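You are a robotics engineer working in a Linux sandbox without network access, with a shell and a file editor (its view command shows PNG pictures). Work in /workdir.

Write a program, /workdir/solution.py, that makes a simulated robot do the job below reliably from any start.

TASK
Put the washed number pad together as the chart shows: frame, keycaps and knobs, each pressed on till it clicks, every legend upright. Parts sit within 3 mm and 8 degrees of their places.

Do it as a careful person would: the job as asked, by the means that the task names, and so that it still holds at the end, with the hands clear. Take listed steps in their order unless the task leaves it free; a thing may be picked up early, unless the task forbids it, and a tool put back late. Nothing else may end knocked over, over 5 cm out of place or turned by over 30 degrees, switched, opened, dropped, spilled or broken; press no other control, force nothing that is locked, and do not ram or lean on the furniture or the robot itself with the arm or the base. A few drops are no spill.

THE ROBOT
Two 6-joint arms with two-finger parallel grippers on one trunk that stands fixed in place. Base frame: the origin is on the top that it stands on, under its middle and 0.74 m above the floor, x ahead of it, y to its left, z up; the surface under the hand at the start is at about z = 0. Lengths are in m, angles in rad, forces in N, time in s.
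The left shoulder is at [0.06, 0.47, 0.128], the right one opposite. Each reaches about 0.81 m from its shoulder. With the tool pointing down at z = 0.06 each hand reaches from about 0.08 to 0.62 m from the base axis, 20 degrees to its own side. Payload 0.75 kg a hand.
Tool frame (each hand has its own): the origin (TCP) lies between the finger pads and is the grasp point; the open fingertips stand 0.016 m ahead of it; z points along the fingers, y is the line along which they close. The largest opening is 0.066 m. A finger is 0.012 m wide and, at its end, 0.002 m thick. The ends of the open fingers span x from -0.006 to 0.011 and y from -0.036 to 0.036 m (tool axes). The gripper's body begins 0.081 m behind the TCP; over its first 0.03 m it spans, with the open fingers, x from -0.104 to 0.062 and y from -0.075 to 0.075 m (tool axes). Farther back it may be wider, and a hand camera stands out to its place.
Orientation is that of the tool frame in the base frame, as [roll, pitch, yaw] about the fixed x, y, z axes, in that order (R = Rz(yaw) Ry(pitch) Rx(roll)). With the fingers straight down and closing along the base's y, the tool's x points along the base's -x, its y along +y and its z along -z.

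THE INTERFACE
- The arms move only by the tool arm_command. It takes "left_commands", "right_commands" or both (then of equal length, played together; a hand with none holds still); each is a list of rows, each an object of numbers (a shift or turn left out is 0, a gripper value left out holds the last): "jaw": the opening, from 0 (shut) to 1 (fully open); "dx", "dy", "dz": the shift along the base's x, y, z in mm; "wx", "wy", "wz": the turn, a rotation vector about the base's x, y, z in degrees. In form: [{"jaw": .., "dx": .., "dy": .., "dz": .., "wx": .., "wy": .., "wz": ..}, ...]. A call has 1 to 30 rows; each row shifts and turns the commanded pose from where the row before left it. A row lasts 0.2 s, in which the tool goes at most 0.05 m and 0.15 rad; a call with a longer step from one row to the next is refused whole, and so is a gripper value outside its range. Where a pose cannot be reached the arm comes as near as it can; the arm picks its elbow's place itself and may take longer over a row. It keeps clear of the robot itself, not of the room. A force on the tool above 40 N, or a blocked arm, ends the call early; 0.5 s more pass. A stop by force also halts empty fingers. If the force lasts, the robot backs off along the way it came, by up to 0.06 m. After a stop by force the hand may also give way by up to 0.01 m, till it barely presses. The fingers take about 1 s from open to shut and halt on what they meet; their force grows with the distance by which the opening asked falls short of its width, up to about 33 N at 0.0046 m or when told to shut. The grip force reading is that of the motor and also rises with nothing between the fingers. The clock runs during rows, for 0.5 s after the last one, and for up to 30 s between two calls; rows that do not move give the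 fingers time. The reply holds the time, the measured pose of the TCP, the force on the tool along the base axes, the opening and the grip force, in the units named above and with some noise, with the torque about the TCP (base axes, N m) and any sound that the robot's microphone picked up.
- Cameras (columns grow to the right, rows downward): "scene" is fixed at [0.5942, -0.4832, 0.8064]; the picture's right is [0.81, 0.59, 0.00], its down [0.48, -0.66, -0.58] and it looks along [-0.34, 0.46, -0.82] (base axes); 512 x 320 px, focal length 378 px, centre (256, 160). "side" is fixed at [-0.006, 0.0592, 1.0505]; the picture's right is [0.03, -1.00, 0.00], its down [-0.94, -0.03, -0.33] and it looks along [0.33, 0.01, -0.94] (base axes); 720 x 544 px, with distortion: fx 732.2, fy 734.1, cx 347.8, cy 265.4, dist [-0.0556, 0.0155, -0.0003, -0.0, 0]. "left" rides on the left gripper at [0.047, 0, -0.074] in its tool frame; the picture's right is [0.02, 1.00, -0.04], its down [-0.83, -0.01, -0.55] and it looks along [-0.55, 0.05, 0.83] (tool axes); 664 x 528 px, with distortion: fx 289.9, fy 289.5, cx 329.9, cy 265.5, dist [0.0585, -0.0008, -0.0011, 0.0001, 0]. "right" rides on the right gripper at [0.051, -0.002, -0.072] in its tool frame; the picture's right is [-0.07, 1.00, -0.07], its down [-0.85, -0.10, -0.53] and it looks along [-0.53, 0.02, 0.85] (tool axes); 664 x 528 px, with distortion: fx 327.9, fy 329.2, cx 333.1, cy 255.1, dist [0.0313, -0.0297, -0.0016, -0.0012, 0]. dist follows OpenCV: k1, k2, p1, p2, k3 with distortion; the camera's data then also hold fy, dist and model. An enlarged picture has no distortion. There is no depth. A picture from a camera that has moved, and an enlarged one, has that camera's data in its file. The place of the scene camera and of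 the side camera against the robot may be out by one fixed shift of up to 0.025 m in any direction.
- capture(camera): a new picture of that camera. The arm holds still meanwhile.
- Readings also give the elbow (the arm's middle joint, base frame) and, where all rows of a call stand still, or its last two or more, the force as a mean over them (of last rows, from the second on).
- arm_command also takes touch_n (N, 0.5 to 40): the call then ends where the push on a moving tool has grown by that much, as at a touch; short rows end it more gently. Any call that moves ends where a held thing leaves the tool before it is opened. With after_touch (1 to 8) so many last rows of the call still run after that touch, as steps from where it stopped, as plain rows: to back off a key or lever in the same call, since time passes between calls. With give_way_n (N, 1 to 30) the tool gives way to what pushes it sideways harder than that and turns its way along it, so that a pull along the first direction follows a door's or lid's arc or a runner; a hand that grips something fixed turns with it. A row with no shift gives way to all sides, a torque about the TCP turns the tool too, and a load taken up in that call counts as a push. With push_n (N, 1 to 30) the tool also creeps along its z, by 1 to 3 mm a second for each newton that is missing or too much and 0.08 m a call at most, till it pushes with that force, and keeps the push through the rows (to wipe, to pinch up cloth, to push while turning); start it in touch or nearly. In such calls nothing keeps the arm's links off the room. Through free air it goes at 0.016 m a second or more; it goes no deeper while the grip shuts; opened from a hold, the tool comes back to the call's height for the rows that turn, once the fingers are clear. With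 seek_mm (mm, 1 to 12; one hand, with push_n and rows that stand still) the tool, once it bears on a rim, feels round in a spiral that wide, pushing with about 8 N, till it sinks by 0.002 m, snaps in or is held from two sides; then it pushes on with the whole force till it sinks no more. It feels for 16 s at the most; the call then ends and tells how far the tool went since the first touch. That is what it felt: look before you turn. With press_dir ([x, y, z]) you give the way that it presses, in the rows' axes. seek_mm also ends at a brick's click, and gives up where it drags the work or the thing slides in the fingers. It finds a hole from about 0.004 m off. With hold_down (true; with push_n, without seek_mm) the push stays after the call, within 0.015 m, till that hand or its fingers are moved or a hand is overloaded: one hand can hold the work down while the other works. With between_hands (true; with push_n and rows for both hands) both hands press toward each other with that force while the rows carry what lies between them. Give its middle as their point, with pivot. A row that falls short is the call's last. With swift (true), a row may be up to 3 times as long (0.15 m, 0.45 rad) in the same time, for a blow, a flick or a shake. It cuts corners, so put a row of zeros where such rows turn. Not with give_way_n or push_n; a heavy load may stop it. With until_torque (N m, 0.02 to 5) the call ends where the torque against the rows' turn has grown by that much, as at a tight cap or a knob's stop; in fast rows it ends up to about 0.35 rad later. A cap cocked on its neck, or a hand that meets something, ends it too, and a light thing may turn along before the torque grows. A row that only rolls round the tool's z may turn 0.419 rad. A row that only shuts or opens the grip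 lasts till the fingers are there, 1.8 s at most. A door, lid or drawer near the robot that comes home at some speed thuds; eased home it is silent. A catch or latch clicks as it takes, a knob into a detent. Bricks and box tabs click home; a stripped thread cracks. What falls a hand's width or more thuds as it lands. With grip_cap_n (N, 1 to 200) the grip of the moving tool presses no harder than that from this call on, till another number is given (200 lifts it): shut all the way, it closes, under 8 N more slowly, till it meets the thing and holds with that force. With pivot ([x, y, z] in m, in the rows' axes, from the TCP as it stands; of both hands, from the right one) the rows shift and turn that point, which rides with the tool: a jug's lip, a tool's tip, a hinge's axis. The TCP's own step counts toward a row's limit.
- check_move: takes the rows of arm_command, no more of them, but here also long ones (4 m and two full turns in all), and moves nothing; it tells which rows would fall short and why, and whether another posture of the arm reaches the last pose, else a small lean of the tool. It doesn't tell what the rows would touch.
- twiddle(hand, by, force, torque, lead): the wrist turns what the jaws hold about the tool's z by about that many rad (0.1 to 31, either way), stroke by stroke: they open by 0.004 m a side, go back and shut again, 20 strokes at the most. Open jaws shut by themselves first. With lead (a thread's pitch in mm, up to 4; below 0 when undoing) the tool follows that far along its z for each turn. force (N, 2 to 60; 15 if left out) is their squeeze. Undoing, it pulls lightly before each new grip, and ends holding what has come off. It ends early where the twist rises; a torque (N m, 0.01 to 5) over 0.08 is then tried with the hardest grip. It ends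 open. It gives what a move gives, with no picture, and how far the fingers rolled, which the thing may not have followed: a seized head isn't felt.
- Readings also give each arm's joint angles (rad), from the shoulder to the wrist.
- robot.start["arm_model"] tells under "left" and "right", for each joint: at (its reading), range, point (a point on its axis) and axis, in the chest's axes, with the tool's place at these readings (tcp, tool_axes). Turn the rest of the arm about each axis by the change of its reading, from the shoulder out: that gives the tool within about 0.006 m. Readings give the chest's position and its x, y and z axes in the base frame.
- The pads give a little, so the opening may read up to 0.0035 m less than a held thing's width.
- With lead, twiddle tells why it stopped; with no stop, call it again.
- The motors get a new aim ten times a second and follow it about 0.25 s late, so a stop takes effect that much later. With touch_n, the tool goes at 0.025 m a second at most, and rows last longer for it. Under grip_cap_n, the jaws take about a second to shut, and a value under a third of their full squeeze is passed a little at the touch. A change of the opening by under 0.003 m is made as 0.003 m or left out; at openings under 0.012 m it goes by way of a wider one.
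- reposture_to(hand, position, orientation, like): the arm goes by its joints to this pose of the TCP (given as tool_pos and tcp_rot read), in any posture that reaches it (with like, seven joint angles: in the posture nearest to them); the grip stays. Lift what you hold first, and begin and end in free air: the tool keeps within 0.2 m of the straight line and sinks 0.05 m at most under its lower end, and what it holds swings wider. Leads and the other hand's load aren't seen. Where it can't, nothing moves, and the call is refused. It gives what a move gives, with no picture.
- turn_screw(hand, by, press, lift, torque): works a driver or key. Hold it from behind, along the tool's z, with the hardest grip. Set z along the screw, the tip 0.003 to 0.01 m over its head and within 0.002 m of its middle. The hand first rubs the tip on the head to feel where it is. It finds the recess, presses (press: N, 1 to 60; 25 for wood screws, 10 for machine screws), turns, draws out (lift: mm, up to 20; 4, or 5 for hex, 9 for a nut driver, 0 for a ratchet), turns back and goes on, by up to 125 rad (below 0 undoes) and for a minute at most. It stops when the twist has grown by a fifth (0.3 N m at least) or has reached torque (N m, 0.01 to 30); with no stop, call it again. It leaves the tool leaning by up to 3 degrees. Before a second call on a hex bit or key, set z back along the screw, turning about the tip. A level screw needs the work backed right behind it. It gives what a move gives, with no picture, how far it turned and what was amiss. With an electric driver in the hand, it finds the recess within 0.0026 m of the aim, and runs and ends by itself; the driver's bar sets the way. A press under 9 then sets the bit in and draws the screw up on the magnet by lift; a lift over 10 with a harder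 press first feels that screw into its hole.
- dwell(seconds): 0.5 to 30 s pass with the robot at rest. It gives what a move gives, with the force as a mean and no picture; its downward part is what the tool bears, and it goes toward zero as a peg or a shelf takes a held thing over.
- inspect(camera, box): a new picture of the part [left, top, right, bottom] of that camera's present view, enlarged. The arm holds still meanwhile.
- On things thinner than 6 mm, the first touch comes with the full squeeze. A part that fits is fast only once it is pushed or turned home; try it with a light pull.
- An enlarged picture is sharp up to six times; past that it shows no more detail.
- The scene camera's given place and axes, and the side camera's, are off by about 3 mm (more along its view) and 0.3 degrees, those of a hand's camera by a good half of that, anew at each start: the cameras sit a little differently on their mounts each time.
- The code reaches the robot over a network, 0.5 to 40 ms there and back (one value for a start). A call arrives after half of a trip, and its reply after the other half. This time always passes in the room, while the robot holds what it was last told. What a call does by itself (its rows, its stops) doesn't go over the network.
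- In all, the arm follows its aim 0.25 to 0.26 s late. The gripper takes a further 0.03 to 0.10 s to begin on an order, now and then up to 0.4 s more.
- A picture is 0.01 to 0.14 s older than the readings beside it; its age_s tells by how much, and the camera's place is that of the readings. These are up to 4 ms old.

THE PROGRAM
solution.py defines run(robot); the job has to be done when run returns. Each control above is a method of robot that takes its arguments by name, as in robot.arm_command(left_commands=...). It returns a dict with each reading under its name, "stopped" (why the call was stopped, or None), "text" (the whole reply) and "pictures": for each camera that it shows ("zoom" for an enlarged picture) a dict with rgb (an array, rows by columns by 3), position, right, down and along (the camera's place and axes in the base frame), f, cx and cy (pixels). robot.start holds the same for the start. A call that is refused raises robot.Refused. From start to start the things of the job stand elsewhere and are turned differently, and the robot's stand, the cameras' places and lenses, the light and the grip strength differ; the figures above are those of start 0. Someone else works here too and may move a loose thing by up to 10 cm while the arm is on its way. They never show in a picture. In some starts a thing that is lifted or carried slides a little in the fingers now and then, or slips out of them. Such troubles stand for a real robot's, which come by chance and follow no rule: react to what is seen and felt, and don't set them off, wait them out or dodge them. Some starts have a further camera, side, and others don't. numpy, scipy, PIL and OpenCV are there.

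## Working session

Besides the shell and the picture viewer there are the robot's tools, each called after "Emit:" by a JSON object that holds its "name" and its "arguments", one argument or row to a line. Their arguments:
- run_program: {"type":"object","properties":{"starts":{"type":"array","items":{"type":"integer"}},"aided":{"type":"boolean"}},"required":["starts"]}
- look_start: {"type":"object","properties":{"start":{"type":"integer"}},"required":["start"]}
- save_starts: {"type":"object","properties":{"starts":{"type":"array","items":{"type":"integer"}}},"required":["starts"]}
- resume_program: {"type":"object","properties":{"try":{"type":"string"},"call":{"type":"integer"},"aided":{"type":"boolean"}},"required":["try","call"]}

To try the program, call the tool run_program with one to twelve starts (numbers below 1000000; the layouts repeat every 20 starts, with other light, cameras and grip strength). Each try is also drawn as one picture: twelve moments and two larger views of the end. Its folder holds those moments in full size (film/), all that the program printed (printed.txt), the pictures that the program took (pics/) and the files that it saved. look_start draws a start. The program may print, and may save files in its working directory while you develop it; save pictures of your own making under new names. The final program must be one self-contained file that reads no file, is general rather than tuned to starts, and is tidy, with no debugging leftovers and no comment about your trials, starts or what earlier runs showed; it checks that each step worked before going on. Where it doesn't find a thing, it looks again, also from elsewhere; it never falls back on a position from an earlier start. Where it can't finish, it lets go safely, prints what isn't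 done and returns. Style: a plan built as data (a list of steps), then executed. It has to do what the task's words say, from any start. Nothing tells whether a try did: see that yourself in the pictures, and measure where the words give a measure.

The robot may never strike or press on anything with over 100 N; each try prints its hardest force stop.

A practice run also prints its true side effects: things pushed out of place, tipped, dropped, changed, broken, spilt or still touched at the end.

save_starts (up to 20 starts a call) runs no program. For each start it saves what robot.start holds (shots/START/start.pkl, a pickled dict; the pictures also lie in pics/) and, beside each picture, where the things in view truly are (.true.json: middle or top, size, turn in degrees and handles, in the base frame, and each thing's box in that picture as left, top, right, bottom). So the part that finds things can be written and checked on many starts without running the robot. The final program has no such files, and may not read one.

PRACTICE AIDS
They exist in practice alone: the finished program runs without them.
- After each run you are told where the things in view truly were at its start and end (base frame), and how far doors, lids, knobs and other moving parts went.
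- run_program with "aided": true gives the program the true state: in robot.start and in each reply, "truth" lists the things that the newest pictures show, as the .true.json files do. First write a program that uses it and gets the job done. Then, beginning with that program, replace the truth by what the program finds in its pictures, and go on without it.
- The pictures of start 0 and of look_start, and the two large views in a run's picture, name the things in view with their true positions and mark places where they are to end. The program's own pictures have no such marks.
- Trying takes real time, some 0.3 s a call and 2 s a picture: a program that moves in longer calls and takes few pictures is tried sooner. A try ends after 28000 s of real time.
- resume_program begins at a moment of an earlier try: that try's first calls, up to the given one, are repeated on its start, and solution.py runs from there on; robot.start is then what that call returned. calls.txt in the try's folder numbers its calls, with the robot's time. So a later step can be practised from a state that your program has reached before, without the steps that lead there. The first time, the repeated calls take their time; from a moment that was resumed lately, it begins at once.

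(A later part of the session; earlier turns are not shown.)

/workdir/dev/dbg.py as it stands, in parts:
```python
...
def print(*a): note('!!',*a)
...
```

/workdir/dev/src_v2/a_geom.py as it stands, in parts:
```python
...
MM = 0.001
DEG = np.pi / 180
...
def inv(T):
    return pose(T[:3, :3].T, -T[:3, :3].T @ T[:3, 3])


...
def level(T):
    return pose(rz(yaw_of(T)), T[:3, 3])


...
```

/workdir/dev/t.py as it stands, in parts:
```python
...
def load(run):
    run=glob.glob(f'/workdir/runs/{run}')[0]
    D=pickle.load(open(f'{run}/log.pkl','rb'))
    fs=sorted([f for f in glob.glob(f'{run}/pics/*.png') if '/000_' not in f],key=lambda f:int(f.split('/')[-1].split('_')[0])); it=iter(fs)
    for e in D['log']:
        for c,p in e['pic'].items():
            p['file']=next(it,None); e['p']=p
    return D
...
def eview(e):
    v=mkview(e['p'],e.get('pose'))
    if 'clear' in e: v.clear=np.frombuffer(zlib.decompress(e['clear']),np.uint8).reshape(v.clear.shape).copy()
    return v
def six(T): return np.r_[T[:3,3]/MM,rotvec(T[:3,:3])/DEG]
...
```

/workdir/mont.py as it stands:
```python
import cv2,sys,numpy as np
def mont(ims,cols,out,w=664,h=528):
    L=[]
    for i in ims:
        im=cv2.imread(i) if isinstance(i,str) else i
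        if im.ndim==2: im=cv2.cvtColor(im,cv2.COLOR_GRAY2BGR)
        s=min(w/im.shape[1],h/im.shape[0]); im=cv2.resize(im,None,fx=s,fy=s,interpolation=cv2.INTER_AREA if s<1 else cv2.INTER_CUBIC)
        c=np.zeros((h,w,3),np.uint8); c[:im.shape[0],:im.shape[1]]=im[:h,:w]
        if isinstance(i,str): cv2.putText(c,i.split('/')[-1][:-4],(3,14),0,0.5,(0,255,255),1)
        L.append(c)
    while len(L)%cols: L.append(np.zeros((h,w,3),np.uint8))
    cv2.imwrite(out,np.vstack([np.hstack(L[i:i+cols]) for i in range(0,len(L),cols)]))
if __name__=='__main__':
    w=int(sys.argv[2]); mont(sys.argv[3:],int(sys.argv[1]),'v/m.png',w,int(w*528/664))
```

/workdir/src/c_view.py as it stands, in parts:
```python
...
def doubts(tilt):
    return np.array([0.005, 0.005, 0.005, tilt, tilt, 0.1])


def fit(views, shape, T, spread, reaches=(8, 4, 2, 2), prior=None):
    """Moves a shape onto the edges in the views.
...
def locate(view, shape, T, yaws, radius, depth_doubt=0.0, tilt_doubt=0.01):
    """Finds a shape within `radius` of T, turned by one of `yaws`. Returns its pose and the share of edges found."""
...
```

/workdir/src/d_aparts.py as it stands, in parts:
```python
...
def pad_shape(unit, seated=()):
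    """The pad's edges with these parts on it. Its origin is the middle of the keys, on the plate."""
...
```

```bash
cd /workdir && cat src/h_job.py; cat dev/n.sh dev/p.sh dev/d1.py dev/s1.py dev/show.py
```

```text
# ---------------------------------------------------------------- the job

class Grip:
    """A way to hold a part: `tool` is the tool's pose in the part's frame."""

    def __init__(self, arm, point, yaw, lean, width):
        self.arm, self.lean, self.width, self.tool = arm, lean, width, hold(point, yaw, lean)
        self.take_cost = self.seat_cost = np.inf
        self.seat_turn, self.crowded = 0.0, False

    def fingers(self, T, spare):
        return act(T @ self.tool, [TIP + [x, side * (self.width / 2 + spare), 0] for side in (-1, 1) for x in (-0.006, 0.006)])


class Job(Bench):
    LEANS = np.array([0, 10, -10, 18, -18, 26, -26, 35, -35, 45, -45]) * DEG
    TRIES = 8

    def __init__(self, robot):
        super().__init__(robot)
        self.random, self.held, self.unknown = np.random.default_rng(0), None, np.zeros((0, 3))

    # -------- choosing how to hold a part

    def strain(self, arm, T):
        """How awkward it is to work at T; infinite where it can't be done."""
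        q = arm.ik(T)
        if not (arm.reaches(q) and arm.reaches(arm.ik(hover(T)), 0.8)):
            return np.inf
        furniture, body, _ = self.room.clearances(arm, q)
        if furniture < 6 * MM or body < -15 * MM:
            return np.inf
        return max(0, 0.03 - furniture) / 0.008 + max(0, 0.03 - body) / 0.012 + max(0, 0.6 - q[2]) * 4

    def can_reach(self, arm, T):
        """Near its own body, the robot has the last word."""
        if self.room.clearances(arm, arm.ik(T))[1] > 0.04:
            return True
        self.use(arm)
        return self.room.route(arm, hover(T), then=[T, shift(z=-4 * MM) @ T]) is not None

    def grips(self, part, skews=(0,)):
        pad, grips = self.room.pad, []
        for arm in self.arms:
            for point, yaw, width, cost in part.grips():
                for lean in self.LEANS:
                    for skew in skews:
                        grip = Grip(arm, point + abs(np.sin(lean)) * part.lean_rise * UP, yaw + skew * DEG, lean, width)
                        T = part.pose @ grip.tool
                        grip.take_cost = self.strain(arm, T) + abs(lean) / (25 * DEG) + abs(skew) / 15
                        grip.take_cost += 2 * (self.room_round(grip.fingers(part.pose, 7 * MM), part) < 2 * MM)
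                        grip.take_cost += 2 * (self.room.from_pad(act(T, HAND)).min() < 0)
                        for turn in () if skew else part.turns:
                            seat = part.seat(pad, part.rests) @ pose(rz(turn))
                            in_view = act(inv(pad) @ seat @ grip.tool, [0.035, 0, 0.016]) - [0, 0.012, 0]
                            total = self.strain(arm, seat @ grip.tool) + cost + abs(lean) / (10 * DEG) + norm(in_view[:2]) / 0.06
                            if total < grip.seat_cost:
                                sides = sum(self.room_round(tip, part) < 0 for tip in grip.fingers(seat, 4 * MM).reshape(2, 2, 3))
                                grip.seat_cost, grip.seat_turn, grip.crowded = total + 0.6 * sides ** 2, turn, sides > 0
                        grips.append(grip)
        return grips

    def seat_tool(self, part, grip, z):
        return part.seat(self.room.pad, z) @ pose(rz(grip.seat_turn)) @ grip.tool

    def choose(self, part):
        """The grip to take a part with, and the pose to lay it down at first, if it can't go straight to its seat."""
        def first(grips, cost, *checks):
            ranked = sorted((grip for grip in grips if cost(grip) < np.inf), key=lambda g: cost(g) + self.doubt(part))
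            return next((grip for grip in ranked[:40] if all(check(grip) for check in checks)), None)

        def takes(grip):
            return self.can_reach(grip.arm, part.pose @ grip.tool)

        def seats(grip):
            return self.can_reach(grip.arm, self.seat_tool(part, grip, part.home))

        grips = self.grips(part)
        direct = first(grips, lambda grip: grip.take_cost + grip.seat_cost, takes, seats)
        best = min(grip.take_cost for grip in grips) + min(grip.seat_cost for grip in grips)
        if direct and direct.take_cost + direct.seat_cost < best + 3:
            return direct, None
        taking = (first(grips, lambda grip: grip.take_cost, takes)
                  or first(self.grips(part, (15, -15, 30, -30, 45)), lambda grip: grip.take_cost, takes))
        spot = self.free_spot(part, taking, sorted(grips, key=lambda grip: grip.seat_cost)[:4]) if taking else None
        if spot is not None:
            return taking, spot
        if direct:
            return direct, None
        raise Trouble(f"no arm can bring {part.name} to its place")

    def doubt(self, part):
        """A random cost that grows with each failure, so that a retry goes about it differently."""
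        return self.random.uniform(0, 0.7 * part.failures)

    def free_spot(self, part, grip, next_grips=()):
        """A clear pose on the table where this grip can leave the part and one of the next grips can take it."""
        room, found = self.room, []
        others = np.vstack([act(other.pose, other.corners()) for other in self.loose()
                            if other is not part and other.pose is not None] + [self.unknown])
        for x, y, yaw in np.ndindex(17, 29, 12):
            T = pose(rz(yaw * 30 * DEG), [0.1 + 0.02 * x, 0.02 * y - 0.28, room.table])
            outline = np.vstack([act(T, part.corners()), grip.fingers(T, 0.01)])
            free = min(part.distance(T, others).min(initial=1), room.from_pad(outline).min() - 0.005,
                       room.from_chart(outline).min() - 0.02, room.from_robot(grip.arm, outline).min() - 0.02)
            if free > 6 * MM:
                stretch = max(norm((act(T @ g.tool, TIP) - g.arm.shoulder)[:2]) for g in (grip, *next_grips[:1]))
                found.append((max(0, 0.03 - free) / 0.008 + max(0, stretch - 0.5) / 0.03
                              + norm(T[:3, 3] - part.pose[:3, 3]) / 0.3, T))
        best = (np.inf, None)
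        for cost, T in sorted(found, key=lambda item: item[0])[:1200]:
            def effort(g):
                return self.strain(g.arm, T @ g.tool) + 4 * (self.room_round(g.fingers(T, 8 * MM), part) < 3 * MM)

            if cost < best[0]:
                cost += effort(grip) + min([effort(g) + g.seat_cost - next_grips[0].seat_cost for g in next_grips], default=0)
                best = min(best, (cost, T), key=lambda item: item[0])
        return best[1]

    # -------- handling a part

    def see(self, arm, part, radius, turn, squeeze=0.0):
        """Measures a part near where it should be. Tells whether it was there."""
        view = arm.look(act(part.pose, ring(part.radius() + radius, part.height / 2)), squeeze)
        for tilt_doubt in (0.003, 0.05):
            T = part.measure(view, part.pose, radius, turn, tilt_doubt)
            if T is not None:
                part.pose = T
                return True
        return False

    def see_in_hand(self, part, grip):
        arm = grip.arm
        expected = part.pose = arm.tool() @ inv(grip.tool)
        if arm.gap() < grip.width / 3 or not self.see(arm, part, 6 * MM, 8, SQUEEZE):
            raise Trouble(f"{part.name} isn't in the hand as it should be")
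        grip.tool = inv(part.pose) @ arm.tool()
        if abs(yaw_of(inv(expected) @ part.pose)) > 45 * DEG:
            raise Trouble(f"{part.name} is turned otherwise than it seemed")

    def take(self, part, grip):
        arm, expected = grip.arm, part.pose
        self.use(arm)
        self.move(arm, hover(expected @ grip.tool), grip.width + 14 * MM)
        if not self.see(arm, part, 12 * MM, 10):
            part.pose = None
            raise Trouble(f"{part.name} isn't where it was")
        if abs(yaw_of(inv(expected) @ part.pose)) > 15 * DEG:
            raise Trouble(f"{part.name} is turned otherwise than it seemed")
        T = level(part.pose) @ grip.tool
        arm.line(above(T))
        arm.line(shift(z=MM) @ T)
        arm.settle(T, 0.9 * MM, 0.7 * MM, tries=5)
        if arm.miss(T)[2] < -3 * MM:
            raise Trouble(f"the fingers don't get down beside {part.name}")
        arm.open_to(0)
        if arm.gap() < grip.width / 3:
            raise Trouble(f"the fingers missed {part.name}")
        self.held, part.seated = grip, False
        arm.withdraw(T)

    def carry(self, part, grip, T):
        self.move(grip.arm, hover(T), load=[act(inv(grip.tool), part.corners())])

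    def let_go(self, grip):
        arm = grip.arm
        T = arm.tool()
        arm.open_to(max(arm.gap() + SQUEEZE + 1.2 * MM, 12.2 * MM))
        self.held = None
        arm.withdraw(T, grip.width + 18 * MM)

    def lay_down(self, part, grip, spot):
        self.carry(part, grip, spot @ grip.tool)
        grip.arm.line(shift(z=5 * MM) @ spot @ grip.tool)
        grip.arm.press(spot @ grip.tool, 2)
        self.let_go(grip)
        part.pose = spot
        if not self.see(grip.arm, part, 12 * MM, 45):
            part.pose = None

    def line_up(self, part, grip, scatter):
        """Brings the held part right over its seat. Tells whether the pad was where it should be."""
        arm, aside = grip.arm, shift(*self.random.uniform(-scatter, scatter, 2))
        self.carry(part, grip, self.seat_tool(part, grip, 2 * MM))
        for looks_at, settles_at in [(None, None), *part.approach]:
            if looks_at:
                arm.line(self.seat_tool(part, grip, looks_at))
            self.see_in_hand(part, grip)
            if not self.see_pad(arm, part):
                return False
            if settles_at:
                arm.settle(aside @ self.seat_tool(part, grip, settles_at), 0.5 * MM, 1.2 * MM, inv(grip.tool)[:3, 3])
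        return True

    def set_on_seat(self, part, grip):
        """Pushes the held part onto its seat. It lets go only once the part has sunk onto it."""
        arm, snaps = grip.arm, grip.arm.snaps
        for attempt in range(5):
            if not self.line_up(part, grip, 0.3 * MM * attempt):
                arm.withdraw(arm.tool())
                self.search_pad(arm)
                continue
            T = self.seat_tool(part, grip, part.rests - part.travel)
            if arm.snaps == snaps:
                arm.press(T, part.push, part.leeway)
            part.seated = part.fast = arm.snaps > snaps
            if part.fast or arm.miss(T)[2] > -part.leeway:
                if grip.crowded:  # a finger would jam beside the next cap if it opened with the key down
                    arm.settle(shift(z=0.7 * part.travel) @ arm.tool(), 1.2 * MM, 1 * MM, tries=3)
                self.let_go(grip)
                return self.look_over(arm, part)
            arm.withdraw(T)
        raise Trouble(f"{part.name} doesn't go onto its seat")

    def look_over(self, arm, part):
        """Checks that a part sits on its seat, the right way round."""
        if not (self.sits(arm, part) or self.look_again(arm, part)):
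            part.pose, part.seated, part.fast = None, False, False
            raise Trouble(f"{part.name} isn't on its seat")

    def look_again(self, arm, part):
        self.search_pad(arm)
        return any(self.peer(arm, act(self.room.pad, part.place()), 0.1 + 1.5 * part.radius(), yaw * DEG)
                   and self.sits(arm, part) for yaw in (0, 120))

    def sits(self, arm, part):
        part.pose = self.room.pad @ shift(*part.place())
        if not self.see_pad(arm, part, 12 * MM):
            return False
        part.pose = self.room.pad @ shift(*part.place())
        part.seated = self.see(arm, part, 6 * MM, 10) and self.on_seat(part, part.pose)
        return part.seated

    def on_seat(self, part, T):
        off = inv(part.seat(self.room.pad, part.rests)) @ T
        upright = len(part.turns) > 1 or abs(yaw_of(off)) < 6 * DEG
        return upright and norm(off[:2, 3]) < 1.6 * MM and off[2, 3] < part.leeway + 0.5 * MM

    def press_home(self, part):
        """Presses on a seated part with the fingertips, harder and harder."""
        def tool(z):
            return part.seat(self.room.pad, z) @ on_part

        options = []
        for arm in self.arms:
            for point, yaw, gap, cost in part.presses():
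                for lean in self.LEANS:
                    on_part = hold(point - rz(yaw) @ rot([0, lean, 0]) @ [np.sign(lean) * 6 * MM, 0, 0], yaw, lean)
                    turn = norm(arm.ik(tool(part.rests)) - arm.joints())
                    total = cost + self.strain(arm, tool(part.home)) + abs(lean) / (10 * DEG) + turn / 3 + self.doubt(part)
                    options += [(total, arm, on_part, gap)] if total < np.inf else []
        for _, arm, on_part, gap in sorted(options, key=lambda option: option[0]):
            if self.can_reach(arm, tool(part.home - part.travel)):
                break
        else:
            raise Trouble(f"no arm can press on {part.name}")
        self.use(arm)
        self.move(arm, hover(tool(part.rests)), gap)
        if not self.see_pad(arm):
            self.search_pad(arm)
            raise Trouble("the pad wasn't where it should be")
        snaps = arm.snaps
        arm.line(tool(part.rests + 5 * MM))
        arm.settle(tool(part.rests + 3 * MM), 1.2 * MM, 2 * MM, tries=4)
        arm.press(tool(part.rests - part.travel), 34, part.leeway + 2 * MM)
        arm.withdraw(tool(part.home), max(gap, 40 * MM))
        part.fast = arm.snaps > snaps
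        self.look_over(arm, part)
        if not part.fast:
            raise Trouble(f"{part.name} didn't click")

    def recover(self, part):
        """Lays down what is still held, and gets the hands into free air."""
        grip = self.held
        if grip and part.fast:
            self.let_go(grip)
        for arm in self.arms:
            if not arm.pinned or act(arm.tool(), TIP)[2] < self.room.table + 0.05:
                arm.withdraw(arm.tool())
        if self.held and grip.arm.gap() < grip.width / 3:
            self.held = part.pose = None
        elif self.held:
            self.lay_down(part, grip, self.free_spot(part, grip))

    # -------- the steps

    def advance(self, part):
        """Does the next thing that a part needs, by the state that it was last seen in."""
        if part.pose is None:
            self.search(part)
        elif part.seated:
            self.press_home(part)
        else:
            grip, spot = self.choose(part)
            self.take(part, grip)
            if spot is None:
                self.set_on_seat(part, grip)
            else:
                self.lay_down(part, grip, spot)

    def mount(self, name):
        part, upset = self.parts[name], False
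        for _ in range(2 * self.TRIES):
            try:
                if upset:
                    self.recover(part)
                upset = False
                if part.fast or part.failures >= self.TRIES:
                    return
                self.advance(part)
            except Trouble as trouble:
                print(trouble)
                part.failures, upset = part.failures + 1, True


#!/bin/bash
# n.sh RUN [grep -v pattern]
sed -e 's/arm_command stopped in row.*limit at \([0-9]*\) N.*measured one'"'"'/STOP \1/' -e 's/arm_command None //' -e 's/   */ /g' /workdir/runs/$1/notes.txt | grep -v -E "${2:-zzzz}" | cut -c1-150
#!/bin/bash
# p.sh RUN PART [max lines]
bash /workdir/dev/n.sh $1 check_move | awk -v p="===== $2 t" '/=====/{on=index($0,p)} on' | head -${3:-70}
from t import *
class R: pass
def arms(run):
    D=load(run); r=R(); r.start=dict(D['start']); n=int(run.split('start')[1])%20
    r.start['pictures']=pickle.load(open(f'/workdir/shots/{n}/start.pkl','rb'))['pictures']
    return D,{a:Arm(r,a) for a in('left','right')}
def table(run):
    D,A=arms(run); out={a:[] for a in A}
    for e in D['log']:
        for a,arm in A.items():
            if e['name']=='reposture_to' and e['args']['hand']==a:
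                arm.aim=pose(Rotation.from_euler('xyz',e['args']['orientation']).as_matrix(),e['args']['position']); arm.reading=e['read']
            if e['name']=='arm_command' and a+'_commands' in e['args']:
                q0=arm.joints(); Q=[arm.ik(arm.aim)]
                for r in e['args'][a+'_commands']:
                    arm.aim=pose(rot(np.array([r['wx'],r['wy'],r['wz']])*DEG)@arm.aim[:3,:3],arm.aim[:3,3]+np.array([r['dx'],r['dy'],r['dz']])*MM); Q.append(arm.ik(arm.aim))
                arm.reading=e['read']
                if e['read']['stopped']: arm.aim=arm.read_pose(); continue
                out[a].append(dict(n=e['n'],q=arm.joints(),dq=arm.joints()-q0,lag=arm.lag(),Q=np.array(Q),F=arm.read('wrist_force'),p=arm.read('tool_pos'),tag=e['tag'],arm=arm))
    return out
if __name__=='__main__':
    T=table(sys.argv[1])
    np.set_printoptions(precision=2,formatter={'float':lambda v:'%6.2f'%v})
    for r in T[sys.argv[2]]:
        if int(sys.argv[3])<=r['n']<=int(sys.argv[4]): print('%4d'%r['n'],'%2d'%len(r['Q']),np.round(r['q'][1:3]/DEG).astype(int),'dq',r['dq'][:5]/DEG,'lag',r['lag']/DEG,'Fz %.0f'%r['F'][2],'z %.0f'%(r['p'][2]/MM))
import sys,re,numpy as np
# per-part summary
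for run in sys.argv[1:]:
    print(run)
    txt=open(f'/workdir/runs/{run}/notes.txt').read().split('=====')[1:]
    for t in txt:
        name=t.split(' t ')[0].strip()
        L=t.split('\n')
        vec=lambda l:np.array(re.findall(r'\[([-0-9. ]+)\]',l)[1].split(),float)
        pads=[vec(l) for l in L if ' pad True' in l]; d=np.sum(pads,0) if pads else np.zeros(6)
        ch=[l.split()[2][0]+l.split('lean')[1].split()[0]+('' if l.endswith('None') else 'R') for l in L if 'choose' in l]
        gaps=[l.split()[-2:] for l in L if '  gap' in l]
        inh=[]; 
        for i,l in enumerate(L):
            if '  gap 0.00' in l:
                s=[m for m in L[i:] if ' see True' in m]
                if s: inh.append(vec(s[0]))
        snap=[L[i+1].split()[1:3]+['%.1f'%vec(L[i+1])[2]] for i,l in enumerate(L) if 'snap' in l and ('bear' in L[i+1] or 'pressed' in L[i+1])]
        ns=[int(m) for m in re.findall(r'^\[(\d+)\]',t,re.M)]
        print('%-6s'%name[:6],'n%3d'%(ns[-1]-ns[0] if ns else 0),' '.join(ch),'pad %.1f %.1f %.1f'%tuple(d[[0,1,5]]),'inh',' '.join('%.1f'%v[2] for v in inh),'gap',' '.join('%.1f'%(float(b)-float(a)) for a,b in gaps),'P%d'%t.count('pressed'),' '.join(' '.join(s[1:]) for s in snap),'STOP'*t.count('stopped in'),'|'.join(l.split('!!')[1] for l in L if '!!' in l))
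from t import *
# show.py RUN COLS WIDTH n n n ...  (n with suffix r = raw)
D=load(sys.argv[1]); E={e['n']:e for e in D['log']}; L=[]
for a in sys.argv[4:]:
    n=int(a.rstrip('r'))
    while 'p' not in E[n]: n-=1
    e=E[n]; v=mkview(e['p'],e.get('pose')); items=[]
    if e.get('fits') and not a.endswith('r'):
        v.clear=np.frombuffer(zlib.decompress(e['clear']),np.uint8).reshape(v.clear.shape); last={}
        for d,T,sh in e['fits']:
            S=Shape(); S.__dict__.update(d); k=len(S.ends)
            if k not in last or sh>last[k][2]-.05: last[k]=(S,T,sh)
        items=[x[:2] for x in last.values()]
    im=draw(v,items,min(2.2,230/np.percentile(v.rgb,98))); cv2.putText(im,str(n),(5,28),0,1,(0,255,255),2); L.append(im)
w=int(sys.argv[3]); mont(L,int(sys.argv[2]),'/workdir/v/m.png',w,int(w*528/664))
```

```bash
cd /workdir/dev && bash n.sh 016_start1 check_move | awk -F'[][]' '$2>=680 && $2<=800' | head -90
```

```text
[683] see True [-0.3 -1.0 1.4 -0.2 -0.1 -0.3] share 0.86
[684] pad True [-1.8 -0.1 0.9 -0.3 0.1 0.2] share 0.92
[686] see True [0.0 -0.0 -0.0 0.1 -0.0 0.0] share 0.89
[687] pad True [-0.0 -0.2 -0.0 0.1 -0.0 -0.1] share 0.94
[689] settle [0.1 2.8 -4.1] -> [0.0 -0.1 0.5] [0.2 -0.4 -0.1] 2
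[691] bear 4 [-0.1 -0.2 0.6] F [10.9 -1.5 17.3]
[692] bear 9 [-0.1 -0.2 0.5] F [10.1 -1.3 18.8]
[693] bear 14 [-0.2 -0.2 0.5] F [15.7 -1.2 24.2]
[694] bear 19 [-0.3 -0.3 0.5] F [-5.0 -0.9 19.9]
[695] bear 24 [-0.4 -0.3 0.5] F [2.3 -1.4 26.0]
[696] STOP 40]
[696] pressed [-0.4 -0.4 0.2] F [-1.9 0.6 3.2] drift [0.1 0.1 0.3 0.1 -0.0 0.0]
[698] settle [0.0 0.0 2.7] -> [-0.5 -0.9 -1.0] [0.2 0.1 -0.1] 2
[699] gap 18.20 17.60
[704] pad True [0.1 -0.2 -1.0 -0.2 0.1 -0.2] share 0.89
[705] see True [0.1 -0.1 -0.1 -0.1 0.1 1.9] share 0.82
[705] on_seat True [0.1 -0.1 7.6 -0.1 0.1 1.9]
[708] pad True [-0.3 0.0 0.6 0.0 0.0 -0.0] share 0.91
[710] settle [2.2 -0.3 -1.1] -> [0.5 -1.0 -0.6] [0.5 -0.5 -0.5] 1
[712] bear 4 [-0.3 -0.0 2.6] F [-14.4 1.2 9.8]
[713] bear 9 [-0.5 -0.0 2.5] F [7.5 1.2 20.0]
[714] bear 14 [-0.5 0.1 2.5] F [4.2 0.2 20.3]
[715] ['heard: snap']
[715] bear 19 [-0.5 -0.1 1.5] F [7.1 0.4 26.9]
[716] pressed [-0.3 -0.0 1.3] F [3.2 0.8 4.1] drift [-0.0 0.2 0.0 0.0 0.1 0.2]
[719] pad True [-0.0 0.1 -1.1 0.1 0.0 0.0] share 0.90
[720] see True [-0.0 -0.3 -0.7 -0.0 0.1 0.9] share 0.74
[720] on_seat True [-0.0 -0.3 6.0 -0.0 0.1 0.9]
[720] ===== 0 t 92.85
[720] choose left at [348.3 165.6 -7.0] pt [0.0 0.0 7.5] lean -10 cost 0.40 2.02 None
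[725] see True [-4.4 -1.7 2.0 -0.0 0.1 0.6] share 0.94
[728] settle [-0.8 0.0 -1.2] -> [-0.7 0.6 -0.0] [-0.2 -0.0 -0.3] 1
[729] gap 0.00 32.80
[735] see True [0.2 -0.8 0.1 -0.0 0.0 0.1] share 0.78
[736] pad True [1.8 0.8 1.2 -0.0 0.2 -0.0] share 0.80
[738] see True [-0.0 -0.0 -0.0 -0.2 -0.0 -0.0] share 0.84
[739] pad True [0.1 0.3 -0.0 -0.0 -0.0 0.1] share 0.87
[747] settle [0.2 3.7 -6.2] -> [-1.1 1.7 -3.1] [0.2 0.0 0.7] 8
[749] bear 4 [1.4 0.6 0.4] F [1.5 1.4 10.3]
[750] bear 9 [1.3 0.7 0.4] F [-3.9 0.7 12.8]
[751] bear 14 [1.3 0.8 0.3] F [8.1 0.2 19.0]
[752] ['heard: snap']
[752] bear 19 [1.0 0.9 -0.6] F [-6.9 0.7 20.2]
[753] pressed [1.2 0.3 -1.0] F [11.1 -0.3 2.9] drift [-0.1 -0.6 0.9 -0.3 -0.8 -0.0]
[754] settle [0.0 0.0 2.7] -> [-0.1 0.3 -1.0] [-0.1 -0.0 0.0] 1
[755] gap 36.30 36.70
[758] pad True [0.1 -0.7 -0.4 0.2 -0.0 0.3] share 0.86
[759] see True [0.3 0.2 0.1 -0.2 -0.1 -0.6] share 0.71
[759] on_seat True [0.3 0.2 6.8 -0.2 -0.1 -0.6]
[759] ===== Del t 94.52
[759] choose right at [320.9 -362.4 -7.0] pt [0.0 0.0 6.8] lean 0 cost 0.00 0.92 None
[764] see True [2.0 -0.2 0.2 -0.1 0.2 0.2] share 0.87
[768] settle [0.9 -0.7 -1.7] -> [-0.6 0.8 -0.1] [0.3 -0.8 0.1] 2
[769] gap 0.00 14.50
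[774] see True [-0.2 1.5 0.3 -0.3 -0.2 -0.4] share 0.86
[775] pad True [-1.4 -0.5 0.3 -0.3 -0.3 0.1] share 0.91
[777] see True [0.0 -0.3 0.1 -0.0 -0.1 0.2] share 0.63
[778] pad True [-0.1 0.1 0.5 0.0 -0.0 0.0] share 0.94
[779] settle [-0.8 0.3 -4.0] -> [0.1 0.1 -0.6] [0.4 -0.1 -0.2] 1
[781] bear 4 [-0.2 0.1 1.3] F [-0.5 0.1 11.7]
[782] ['heard: snap']
[782] bear 9 [-0.4 -0.2 -0.8] F [2.0 -1.1 16.2]
[783] pressed [-0.4 -0.1 -1.0] F [-8.6 0.6 0.8] drift [-0.1 0.1 0.1 0.1 -0.1 -0.3]
[784] settle [0.0 0.0 2.7] -> [-0.1 -0.2 -1.0] [0.2 -0.3 -0.0] 1
[785] gap 18.00 18.50
[788] pad True [-0.2 -1.9 -0.6 -0.0 0.1 -0.4] share 0.91
[789] see True [-0.2 -0.6 -1.4 -0.1 0.2 0.4] share 0.73
[789] on_seat True [-0.2 -0.6 5.2 -0.1 0.2 0.4]
[789] ===== - t 96.23
[789] choose left at [462.6 147.3 -7.0] pt [0.0 0.0 6.8] lean 0 cost 0.00 1.27 None
[794] see True [2.0 2.3 2.4 -0.2 0.1 0.1] share 0.81
[800] settle [-2.2 0.4 -1.1] -> [-0.6 -0.9 -0.8] [-0.9 -0.7 -0.4] 4
```

```bash
cd /workdir/dev && python3 d1.py 016_start1 left 685 790 | cut -c1-150
```

```text
 724 19 [37 79] dq [-37.95  51.37 -22.36   3.75 -19.31] lag [ -0.73  -0.36  -0.76   0.20   0.78  -1.06] Fz 0 z 46
 726  6 [38 80] dq [  0.11   0.97   1.50   0.08  -2.52] lag [ -0.23  -0.46   0.18   0.07   0.61  -0.82] Fz 5 z 31
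 727  6 [39 81] dq [  0.02   1.00   0.94   0.02  -1.91] lag [ -0.24  -0.39   0.10   0.02   0.55  -0.59] Fz 4 z 19
 728  5 [40 81] dq [ -0.07   0.45  -0.47   0.01   0.45] lag [ -0.52  -0.38  -0.76  -0.09   1.00  -0.63] Fz 1 z 18
 729  4 [40 81] dq [  0.01   0.07  -0.17  -0.03   0.11] lag [ -0.52  -0.44  -0.59  -0.07   0.89  -0.54] Fz 1 z 18
 730  6 [38 80] dq [ -0.02  -1.57  -0.28  -0.15   1.75] lag [ -0.48  -2.53  -0.68   0.08   0.89  -0.56] Fz -9 z 31
 731  6 [37 79] dq [  0.02  -1.06  -1.60  -0.17   2.37] lag [ -0.58  -2.55  -0.70   0.26   1.12  -0.90] Fz -8 z 47
 733 31 [59 35] dq [-12.03  22.14 -43.80  -9.87   6.49] lag [ -0.19  -1.22   0.36  -0.52  -0.77   0.19] Fz -2 z 64
 734  3 [60 35] dq [ -0.11   0.33  -0.46  -0.16  -0.10] lag [ -0.21  -1.07   0.21  -0.49  -0.74   0.41] Fz -3 z 63
 737  6 [61 35] dq [  0.22   1.29   0.68  -0.71  -3.02] lag [ -0.08  -1.63   1.64  -0.46  -1.30   0.08] Fz 3 z 47
 740  5 [61 36] dq [  0.21   0.02   0.36  -0.01  -0.20] lag [ -0.09  -1.84   1.59  -0.47  -1.20   0.05] Fz -2 z 45
 741  5 [61 36] dq [ -0.12  -0.07   0.10   0.01  -0.03] lag [ -0.30  -1.80   1.52  -0.45  -1.18  -0.17] Fz -1 z 45
 742  5 [61 36] dq [  0.03   0.09  -0.17  -0.00   0.08] lag [  0.08  -1.89   1.83  -0.49  -1.38   0.23] Fz 2 z 45
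 743  5 [61 35] dq [  0.13   0.03  -0.08   0.01   0.30] lag [  0.02  -2.08   1.58  -0.50  -1.18   0.13] Fz -1 z 45
 744  5 [61 36] dq [ -0.07  -0.06   0.13  -0.05  -0.20] lag [ -0.29  -1.86   1.51  -0.42  -1.25  -0.17] Fz 2 z 45
 745  5 [61 35] dq [ -0.01   0.09  -0.18   0.03  -0.03] lag [ -0.21  -1.95   1.81  -0.46  -1.32  -0.07] Fz 4 z 45
 746  5 [61 35] dq [ -0.01   0.03  -0.05   0.00   0.02] lag [  0.01  -1.94   1.70  -0.48  -1.20   0.15] Fz 2 z 45
 747  5 [61 36] dq [  0.04  -0.03   0.27  -0.04  -0.11] lag [ -0.03  -1.92   1.37  -0.44  -1.01   0.07] Fz -0 z 44
 748  5 [61 37] dq [  0.07  -0.33   1.74   0.14  -1.86] lag [ -0.42  -3.27   0.94  -0.22  -0.63  -0.41] Fz -4 z 39
 749  5 [61 38] dq [ -0.11   0.11   0.20   0.06  -0.12] lag [ -0.18  -0.53   1.20  -0.39  -0.65   0.05] Fz 10 z 36
 750  5 [61 38] dq [  0.00  -0.04   0.07   0.01  -0.04] lag [ -0.18   0.16   1.49  -0.39  -0.59   0.16] Fz 13 z 36
 751  5 [61 38] dq [  0.05   0.02  -0.01  -0.11   0.02] lag [ -0.22   0.79   1.84  -0.27  -0.57  -0.14] Fz 19 z 36
 752  5 [61 38] dq [  0.02  -0.04   0.25  -0.01  -0.21] lag [ -0.24   1.49   1.94  -0.26  -0.34  -0.17] Fz 20 z 35
 753  2 [61 38] dq [ -0.05  -0.07   0.23  -0.05  -0.27] lag [ -0.08  -2.22   0.30  -0.35  -0.55   0.03] Fz 3 z 35
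 754  5 [61 37] dq [ -0.02   0.09  -0.92   0.07   0.94] lag [ -0.04  -2.20   0.47  -0.41  -0.85   0.09] Fz -4 z 39
 755  4 [61 37] dq [ -0.00   0.06  -0.16   0.00   0.11] lag [ -0.04  -2.25   0.63  -0.41  -0.96   0.10] Fz -3 z 39
 756  6 [61 35] dq [ -0.05  -0.01  -2.28   0.07   2.34] lag [  0.00  -4.04   0.88  -0.19  -0.87  -0.12] Fz -7 z 51
 757  6 [60 34] dq [  0.22  -1.03  -1.05   0.17   1.82] lag [ -0.00  -3.82   0.36  -0.39  -0.29  -0.32] Fz -6 z 67
 761 20 [-13 103] dq [ 49.62 -72.97  69.00   6.72  11.72] lag [ -0.02  -2.16   0.43   0.11   0.19  -0.43] Fz 4 z 230
```

```bash
cd /workdir/dev && grep -m1 "stopped in row" ../runs/016_start1/notes.txt; python3 d1.py 016_start1 left 560 726 | cut -c1-150 | tail -22; python3 - <<'E'
from t import *
D=load('016_start1')
for e in D['log']:
    if 694<=e['n']<=703 or e['n'] in (720,721,722): print(e['n'],e['name'],np.round(np.array(e['read'].get('left_tool_pos',[0,0,0]))*1000,1),np.round(np.array(e['read'].get('left_tcp_rot',[0,0,0]))/DEG,2),e['read'].get('left_wrist_force'))
E
```

```text
[696]    arm_command stopped in row 3 (right hand): the force on the tool passed its limit at 40 N (the readings are from after the stop); the commanded pose is now the measured one ['stopped in row 3 (right hand): the force on the tool passed its limit at 40 N (the readings are from after the stop); the commanded pose is now the measured one']
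 643  6 [  2 131] dq [ -0.20  -2.43  -0.19  -0.09   3.09] lag [ -0.32  -1.41  -0.53   0.24  -0.18  -0.58] Fz -9 z 29
 644  6 [ -1 130] dq [ -0.31  -3.06  -1.20   0.43   3.63] lag [  0.01  -1.18  -0.86   0.07   0.15   0.10] Fz -9 z 46
 646 31 [48 53] dq [-19.71  48.62 -76.76  -0.12  28.48] lag [ -0.18  -0.14  -1.43  -0.07   0.52   0.42] Fz -3 z 78
 647  9 [68 18] dq [ -4.04  19.72 -34.35  -0.14  14.36] lag [  0.07  -0.70  -0.19   0.02   0.03   0.61] Fz -3 z 65
 650  6 [67 22] dq [  0.34  -0.66   3.55   0.72  -3.64] lag [ -0.00  -2.88   0.63   0.03  -0.48   0.17] Fz 2 z 54
 653  5 [66 26] dq [ -0.14  -0.98   3.89   0.04  -2.62] lag [ -0.26  -3.06   0.60  -0.01  -0.52  -0.09] Fz 1 z 43
 654  5 [66 26] dq [ -0.01   0.08  -0.15  -0.00   0.07] lag [  0.08  -2.65  -0.45  -0.01   0.09   0.28] Fz -5 z 43
 655  5 [66 25] dq [  0.00   0.04  -0.30   0.00   0.25] lag [  0.11  -2.58  -0.59  -0.01   0.16   0.32] Fz -6 z 44
 656  5 [67 25] dq [  0.14   0.55  -0.68  -0.29   0.44] lag [  0.22  -0.20  -0.90  -0.35   0.21   0.12] Fz -2 z 42
 657  5 [67 25] dq [  0.12  -0.10   0.54  -0.24  -0.51] lag [ -0.05  -0.26  -0.48   0.14   0.36   0.15] Fz 3 z 40
 658  5 [67 26] dq [ -0.01  -0.02   0.25   0.08  -0.15] lag [ -0.03   0.34  -0.29   0.01   0.42   0.18] Fz 3 z 39
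 659  5 [67 26] dq [ -0.01  -0.04   0.09   0.04  -0.01] lag [ -0.02   1.09   0.09  -0.03   0.29   0.18] Fz 9 z 39
 660  5 [67 26] dq [  0.01  -0.02   0.03   0.00  -0.02] lag [ -0.03   1.80   0.32  -0.03   0.38   0.17] Fz 19 z 39
 661  5 [67 25] dq [ -0.01   0.44  -0.69   0.05   0.45] lag [ -0.00   1.98   1.40  -0.13  -0.14   0.18] Fz 23 z 38
 662  2 [67 24] dq [ -0.10   0.17  -0.63   0.08   0.38] lag [  0.07  -1.93   0.31   0.06  -0.35   0.12] Fz -4 z 40
 663  5 [67 24] dq [ -0.01   0.03  -0.46  -0.07   0.74] lag [  0.11  -1.55  -0.73   0.12  -0.02   0.07] Fz -6 z 42
 664  4 [67 24] dq [ -0.05  -0.09   0.15  -0.01  -0.22] lag [  0.17  -1.46  -0.88   0.13   0.20   0.07] Fz -3 z 42
 665  6 [68 20] dq [  0.09   0.55  -4.03   0.18   3.46] lag [  0.09  -0.96   0.28  -0.09  -0.49  -0.14] Fz -4 z 58
 666  6 [68 18] dq [  0.08   0.34  -1.52  -0.14   1.92] lag [ -0.01  -1.07  -2.27  -0.09   1.18  -0.29] Fz -4 z 62
 670 30 [-14 101] dq [ 50.33 -82.16  82.77  -0.34  -2.12] lag [  0.23  -1.26   0.03  -0.04   0.15  -0.10] Fz 4 z 241
 724 19 [37 79] dq [-37.95  51.37 -22.36   3.75 -19.31] lag [ -0.73  -0.36  -0.76   0.20   0.78  -1.06] Fz 0 z 46
 726  6 [38 80] dq [  0.11   0.97   1.50   0.08  -2.52] lag [ -0.23  -0.46   0.18   0.07   0.61  -0.82] Fz 5 z 31
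694 arm_command [274.7 439.3 240.5] [177.5   -1.89 175.78] [9.6, -3.6, 4.8]
695 arm_command [274.7 439.3 240.5] [177.5   -1.89 175.78] [9.2, -2.1, 5.3]
696 arm_command [274.6 439.4 240.6] [177.5   -1.89 175.78] [-2.5, 0.9, -3.1]
697 arm_command [274.7 439.4 240.6] [177.39  -1.89 175.78] [-1.6, 1.6, -2.7]
698 arm_command [274.7 439.4 240.6] [177.39  -1.89 175.78] [-2.7, 1.4, -2.6]
699 arm_command [274.7 439.4 240.6] [177.39  -1.89 175.78] [-2.7, 0.4, -2.9]
700 arm_command [274.7 439.4 240.6] [177.39  -1.89 175.78] [-1.9, 0.8, -2.5]
701 arm_command [274.7 439.4 240.6] [177.39  -1.89 175.78] [-2.4, 0.9, -2.4]
702 arm_command [274.7 439.4 240.6] [177.39  -1.89 175.78] [-2.7, 1.0, -2.4]
703 reposture_to [274.7 439.4 240.6] [177.39  -1.89 175.78] [-2.8, 1.3, -2.1]
720 inspect [0 0 0] [0. 0. 0.] None
721 check_move [0 0 0] [0. 0. 0.] None
722 arm_command [274.7 439.4 240.7] [177.39  -1.89 175.78] [-2.2, 1.0, -1.9]
```

```bash
cd /workdir/dev && for s in 12 5 14 3; do echo "== $s"; bash n.sh 016_start$s check_move | awk '/=====/{exit} {print}' | head -24; done
```

```text
== 12
[80] loc 76 0.69 [4.0 20.9 18.5 3.0 0.5 -4.7]
[83] loc 76 0.56 [5.9 18.1 15.4 -0.2 0.5 -4.1]
[87] loc 76 0.53 [6.2 11.0 7.5 0.6 0.6 -3.9]
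[90] loc 76 0.52 [-13.5 18.4 4.0 0.6 0.2 -2.6]
[93] loc 76 0.50 [-9.4 8.3 -3.4 1.0 1.0 -3.4]
[96] loc 76 0.60 [5.3 15.2 15.4 -1.4 0.6 -3.9]
[116] cal [0.0 0.0 0.0 0.0 0.0 0.0 -0.0 -0.3 -0.4 1.0 -1.8 5.3] [17.8 -4.0 11.6] -5.11 -1.57 n 6 rms [1.0 0.5 0.6 1.7 1.7 0.6]
[116] stock missing ['4'] s 0.95
== 5
[115] cal [-0.0 -0.3 0.4 0.6 0.0 -1.7 -1.1 -0.4 0.0 1.6 0.4 -1.6] [-0.3 10.5 12.1] 0.95 -2.80 n 12 rms [1.3 1.5 1.0 2.2 1.1 0.7]
[115] stock missing [] s 0.94
== 14
[100] loc 76 0.53 [11.4 -6.5 -15.2 1.6 -0.9 -3.4]
[112] loc 76 0.68 [5.6 -0.2 -7.9 -1.0 -0.4 -0.8]
[116] cal [-0.0 -0.8 0.1 -1.7 0.2 2.7 -1.1 -0.1 0.0 4.0 -0.2 -3.9] [-3.3 -11.6 -6.2] -2.52 3.30 n 10 rms [1.0 1.2 0.9 1.8 1.7 0.6]
[116] stock missing [] s 1.00
== 3
[75] loc 76 0.78 [11.8 -56.4 -15.4 -1.5 0.1 13.5]
[80] loc 76 0.63 [3.7 7.7 0.1 1.4 0.3 0.7]
[83] loc 76 0.62 [0.5 28.4 2.2 1.5 0.7 0.6]
[100] loc 76 0.77 [-3.0 7.0 2.5 -3.2 0.6 -0.4]
[115] cal [0.1 -0.0 0.1 0.2 -2.0 0.2 -1.5 -0.0 0.1 3.4 -2.4 -2.2] [5.9 22.3 11.0] 0.56 -2.01 n 10 rms [1.2 1.7 2.4 2.1 1.7 0.9]
[115] stock missing [] s 0.95
```

```bash
cd /workdir && cat dev/t.py; ls runs/016_start12; ls runs/016_start12/film; ls shots/12 shots/12/pics; free -m; du -sh runs; df -h . | tail -1
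```

```text
import sys,glob,pickle,time,json,os
sys.path.insert(0,'/workdir')
from mont import mont
for f in sorted(glob.glob('/workdir/src/[a-y]*_*.py')): exec(compile(open(f).read(),f,'exec'))
np.set_printoptions(precision=3,suppress=True,linewidth=200)
def load(run):
    run=glob.glob(f'/workdir/runs/{run}')[0]
    D=pickle.load(open(f'{run}/log.pkl','rb'))
    fs=sorted([f for f in glob.glob(f'{run}/pics/*.png') if '/000_' not in f],key=lambda f:int(f.split('/')[-1].split('_')[0])); it=iter(fs)
    for e in D['log']:
        for c,p in e['pic'].items():
            p['file']=next(it,None); e['p']=p
    return D
def campose(p): return pose(Rotation.from_matrix(np.array([p['right'],p['down'],p['along']]).T).as_matrix(),p['position'])
def mkview(p,C=None): return View(dict(p,rgb=cv2.imread(p['file'])[:,:,::-1]),campose(p) if C is None else C)
def draw(view,items,gain=1.3):
    im=np.clip(view.rgb[:,:,::-1]*gain,0,255).astype(np.uint8).copy(); im[view.clear==0]=im[view.clear==0]//2+np.array([40,0,40],np.uint8)
    for shape,T in items:
        for a,b in view.project(act(T,view.pieces(shape,T,18))): cv2.line(im,tuple((a*16).astype(int)),tuple((b*16).astype(int)),(0,255,255),1,cv2.LINE_AA,4)
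    return im
def measure(data,fn,p,free,reaches=(5,3,2,2),tilt=0.05):
    """data: list of [views,T]; bundle-adjusts shape parameters (mm)."""
    p=dict(p)
    for reach in reaches:
        S=fn(**p); dS=[(fn(**dict(p,**{k:p[k]+1e-3})).ends-S.ends)/1e-3 for k in free]; H=np.eye(len(free))*1e-2; g=np.zeros(len(free)); allr=[]
        for d in data:
            d[1],sh=fit(d[0],S,d[1],np.array([.005,.005,.005,tilt,tilt,.1]),(reach,)); T=d[1]; Js=[];rs=[];ws=[]
            for v in d[0]:
                cut=v.pieces(S,T,18)
                if not len(cut): continue
                P=cut.mean(1); A=S.ends[:,0]; Dd=S.ends[:,1]-A
                u=np.clip(((P[:,None]-A)*Dd).sum(2)/(Dd**2).sum(1),0,1); i=norm(A+u[...,None]*Dd-P[:,None]).argmin(1); u=u[np.arange(len(P)),i][:,None]
                at,n,st=v.edges_near(v.project(act(T,cut)),reach); f=lambda T,P:((v.project(act(T,P))-at)*n).sum(1); r=f(T,P)
                Js.append(np.array([(f(nudged(T,e),P)-r)/1e-6 for e in np.eye(6)*1e-6]+[(f(T,P+1e-2*(q[i,0]*(1-u)+q[i,1]*u))-r)/1e-2 for q in dS]).T); rs.append(r); ws.append(np.minimum(st/.4,1)**2/(1+(r/(.4*reach))**2))
            if not Js: continue
            J=np.vstack(Js); r=np.concatenate(rs); w=np.concatenate(ws); A=J.T*w@J; b=J.T*w@r; A[:6,:6]+=np.diag(1/np.array([.05,.05,.05,tilt,tilt,.1])**2)
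            X=np.linalg.solve(A[:6,:6],A[:6,6:]); H+=A[6:,6:]-A[6:,:6]@X; g+=b[6:]-X.T@b[:6]; allr.append(r)
        for k,x in zip(free,-np.linalg.solve(H,g)): p[k]+=x
    print({k:round(float(p[k]),2) for k in free},np.median(abs(np.concatenate(allr))).round(2))
    return p
def eview(e):
    v=mkview(e['p'],e.get('pose'))
    if 'clear' in e: v.clear=np.frombuffer(zlib.decompress(e['clear']),np.uint8).reshape(v.clear.shape).copy()
    return v
def six(T): return np.r_[T[:3,3]/MM,rotvec(T[:3,:3])/DEG]
def unit_of(D): return [e['unit'] for e in D['log'] if 'unit' in e][0]
calls.txt
film
film.png
log.pkl
notes.txt
pics
printed.txt
solution.py
00_0s.png
01_27s.png
02_45s.png
03_75s.png
04_99s.png
05_159s.png
06_194s.png
07_244s.png
08_304s.png
09_405s.png
10_477s.png
11_563s.png
shots/12:
pics
start.pkl

shots/12/pics:
000_left.json
000_left.png
000_left.true.json
000_right.json
000_right.png
000_right.true.json
000_scene.json
000_scene.png
000_scene.true.json
000_side.json
000_side.png
000_side.true.json
               total        used        free      shared  buff/cache   available
Mem:            3984         360        3594          13         264        3624
Swap:              0           0           0
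2.7G	runs
/dev/vda        252G  4.3G   77G   6% /
```

```bash
cd /workdir/dev && python3 show.py 016_start12 3 520 80 83 87 90 93 96
```

```text
(no output)
```

View /workdir/v/m.png

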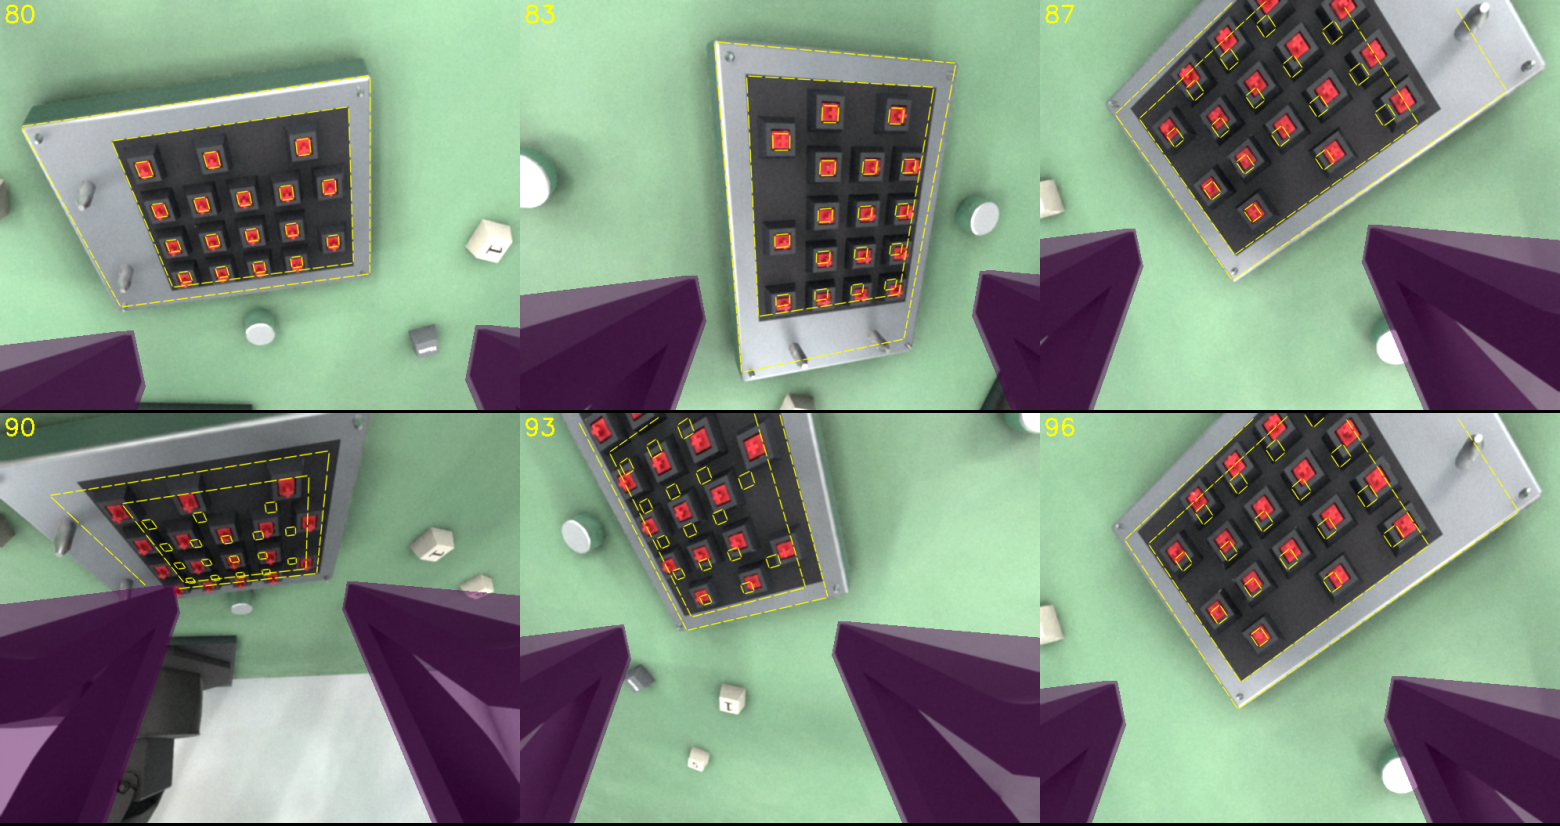

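```bash
cd /workdir/dev && cat > c8.py <<'E'
from t import *
for run,ns in (('016_start12',(80,83,87,90,93,96)),('016_start14',(100,112)),('016_start3',(80,83))):
    D=load(run); E={e['n']:e for e in D['log']}
    first=[e for e in D['log'] if e.get('fits') and len(e['fits'][0][0]['ends'])==76][0]
    pad=level(max(first['fits'],key=lambda f:f[2])[1]); S=pad_shape(.97*MM)
    for n in ns:
        v=eview(E[n]); t=time.time(); T=pad; out=[]
        T,s=locate(v,S,T,np.arange(-16,17,4)*DEG,0.04,0.16,0.06); out.append(s)
        for k in range(3):
            T,s=fit([v],S,T,doubts(0.06)*4,(12,8,5,3)); out.append(s)
        print(run,n,np.round(out,2),six(inv(pad)@T).round(1),'%.1fs'%(time.time()-t))
E
python3 c8.py
```

```text
016_start12 80 [0.93 0.99 0.99 0.99] [ 4.  20.8 19.8  4.   2.3 -5. ] 1.0s
016_start12 83 [0.68 0.97 0.97 0.96] [ 6.5 17.8 19.   3.9  2.4 -4.7] 0.9s
016_start12 87 [0.97 0.99 0.99 0.99] [ 6.5 13.8 21.9  4.2  2.7 -3.8] 0.6s
016_start12 90 [0.55 0.67 0.59 0.61] [-14.1  17.7   5.1   3.7   3.4  -3.9] 0.9s
016_start12 93 [1. 1. 1. 1.] [ 6.7 15.8 21.2  3.5  2.9 -4.5] 0.6s
016_start12 96 [0.96 0.99 0.99 0.99] [ 5.8 15.6 21.4  4.2  2.5 -4.1] 0.7s
016_start14 100 [0.51 0.69 0.67 0.67] [25.7 -2.8 -2.3  2.7 -0.8 -6.5] 0.9s
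016_start14 112 [0.63 0.96 0.95 0.95] [  6.4  -9.2 -12.6   0.6  -2.9  -4.6] 0.8s
016_start3 80 [0.56 0.99 0.98 0.98] [ 3.5 27.1  0.6  1.4  0.3  0.7] 0.8s
016_start3 83 [0.57 0.76 0.74 0.75] [ 4.5 36.9 10.2  0.5  0.5  0.7] 0.7s
```

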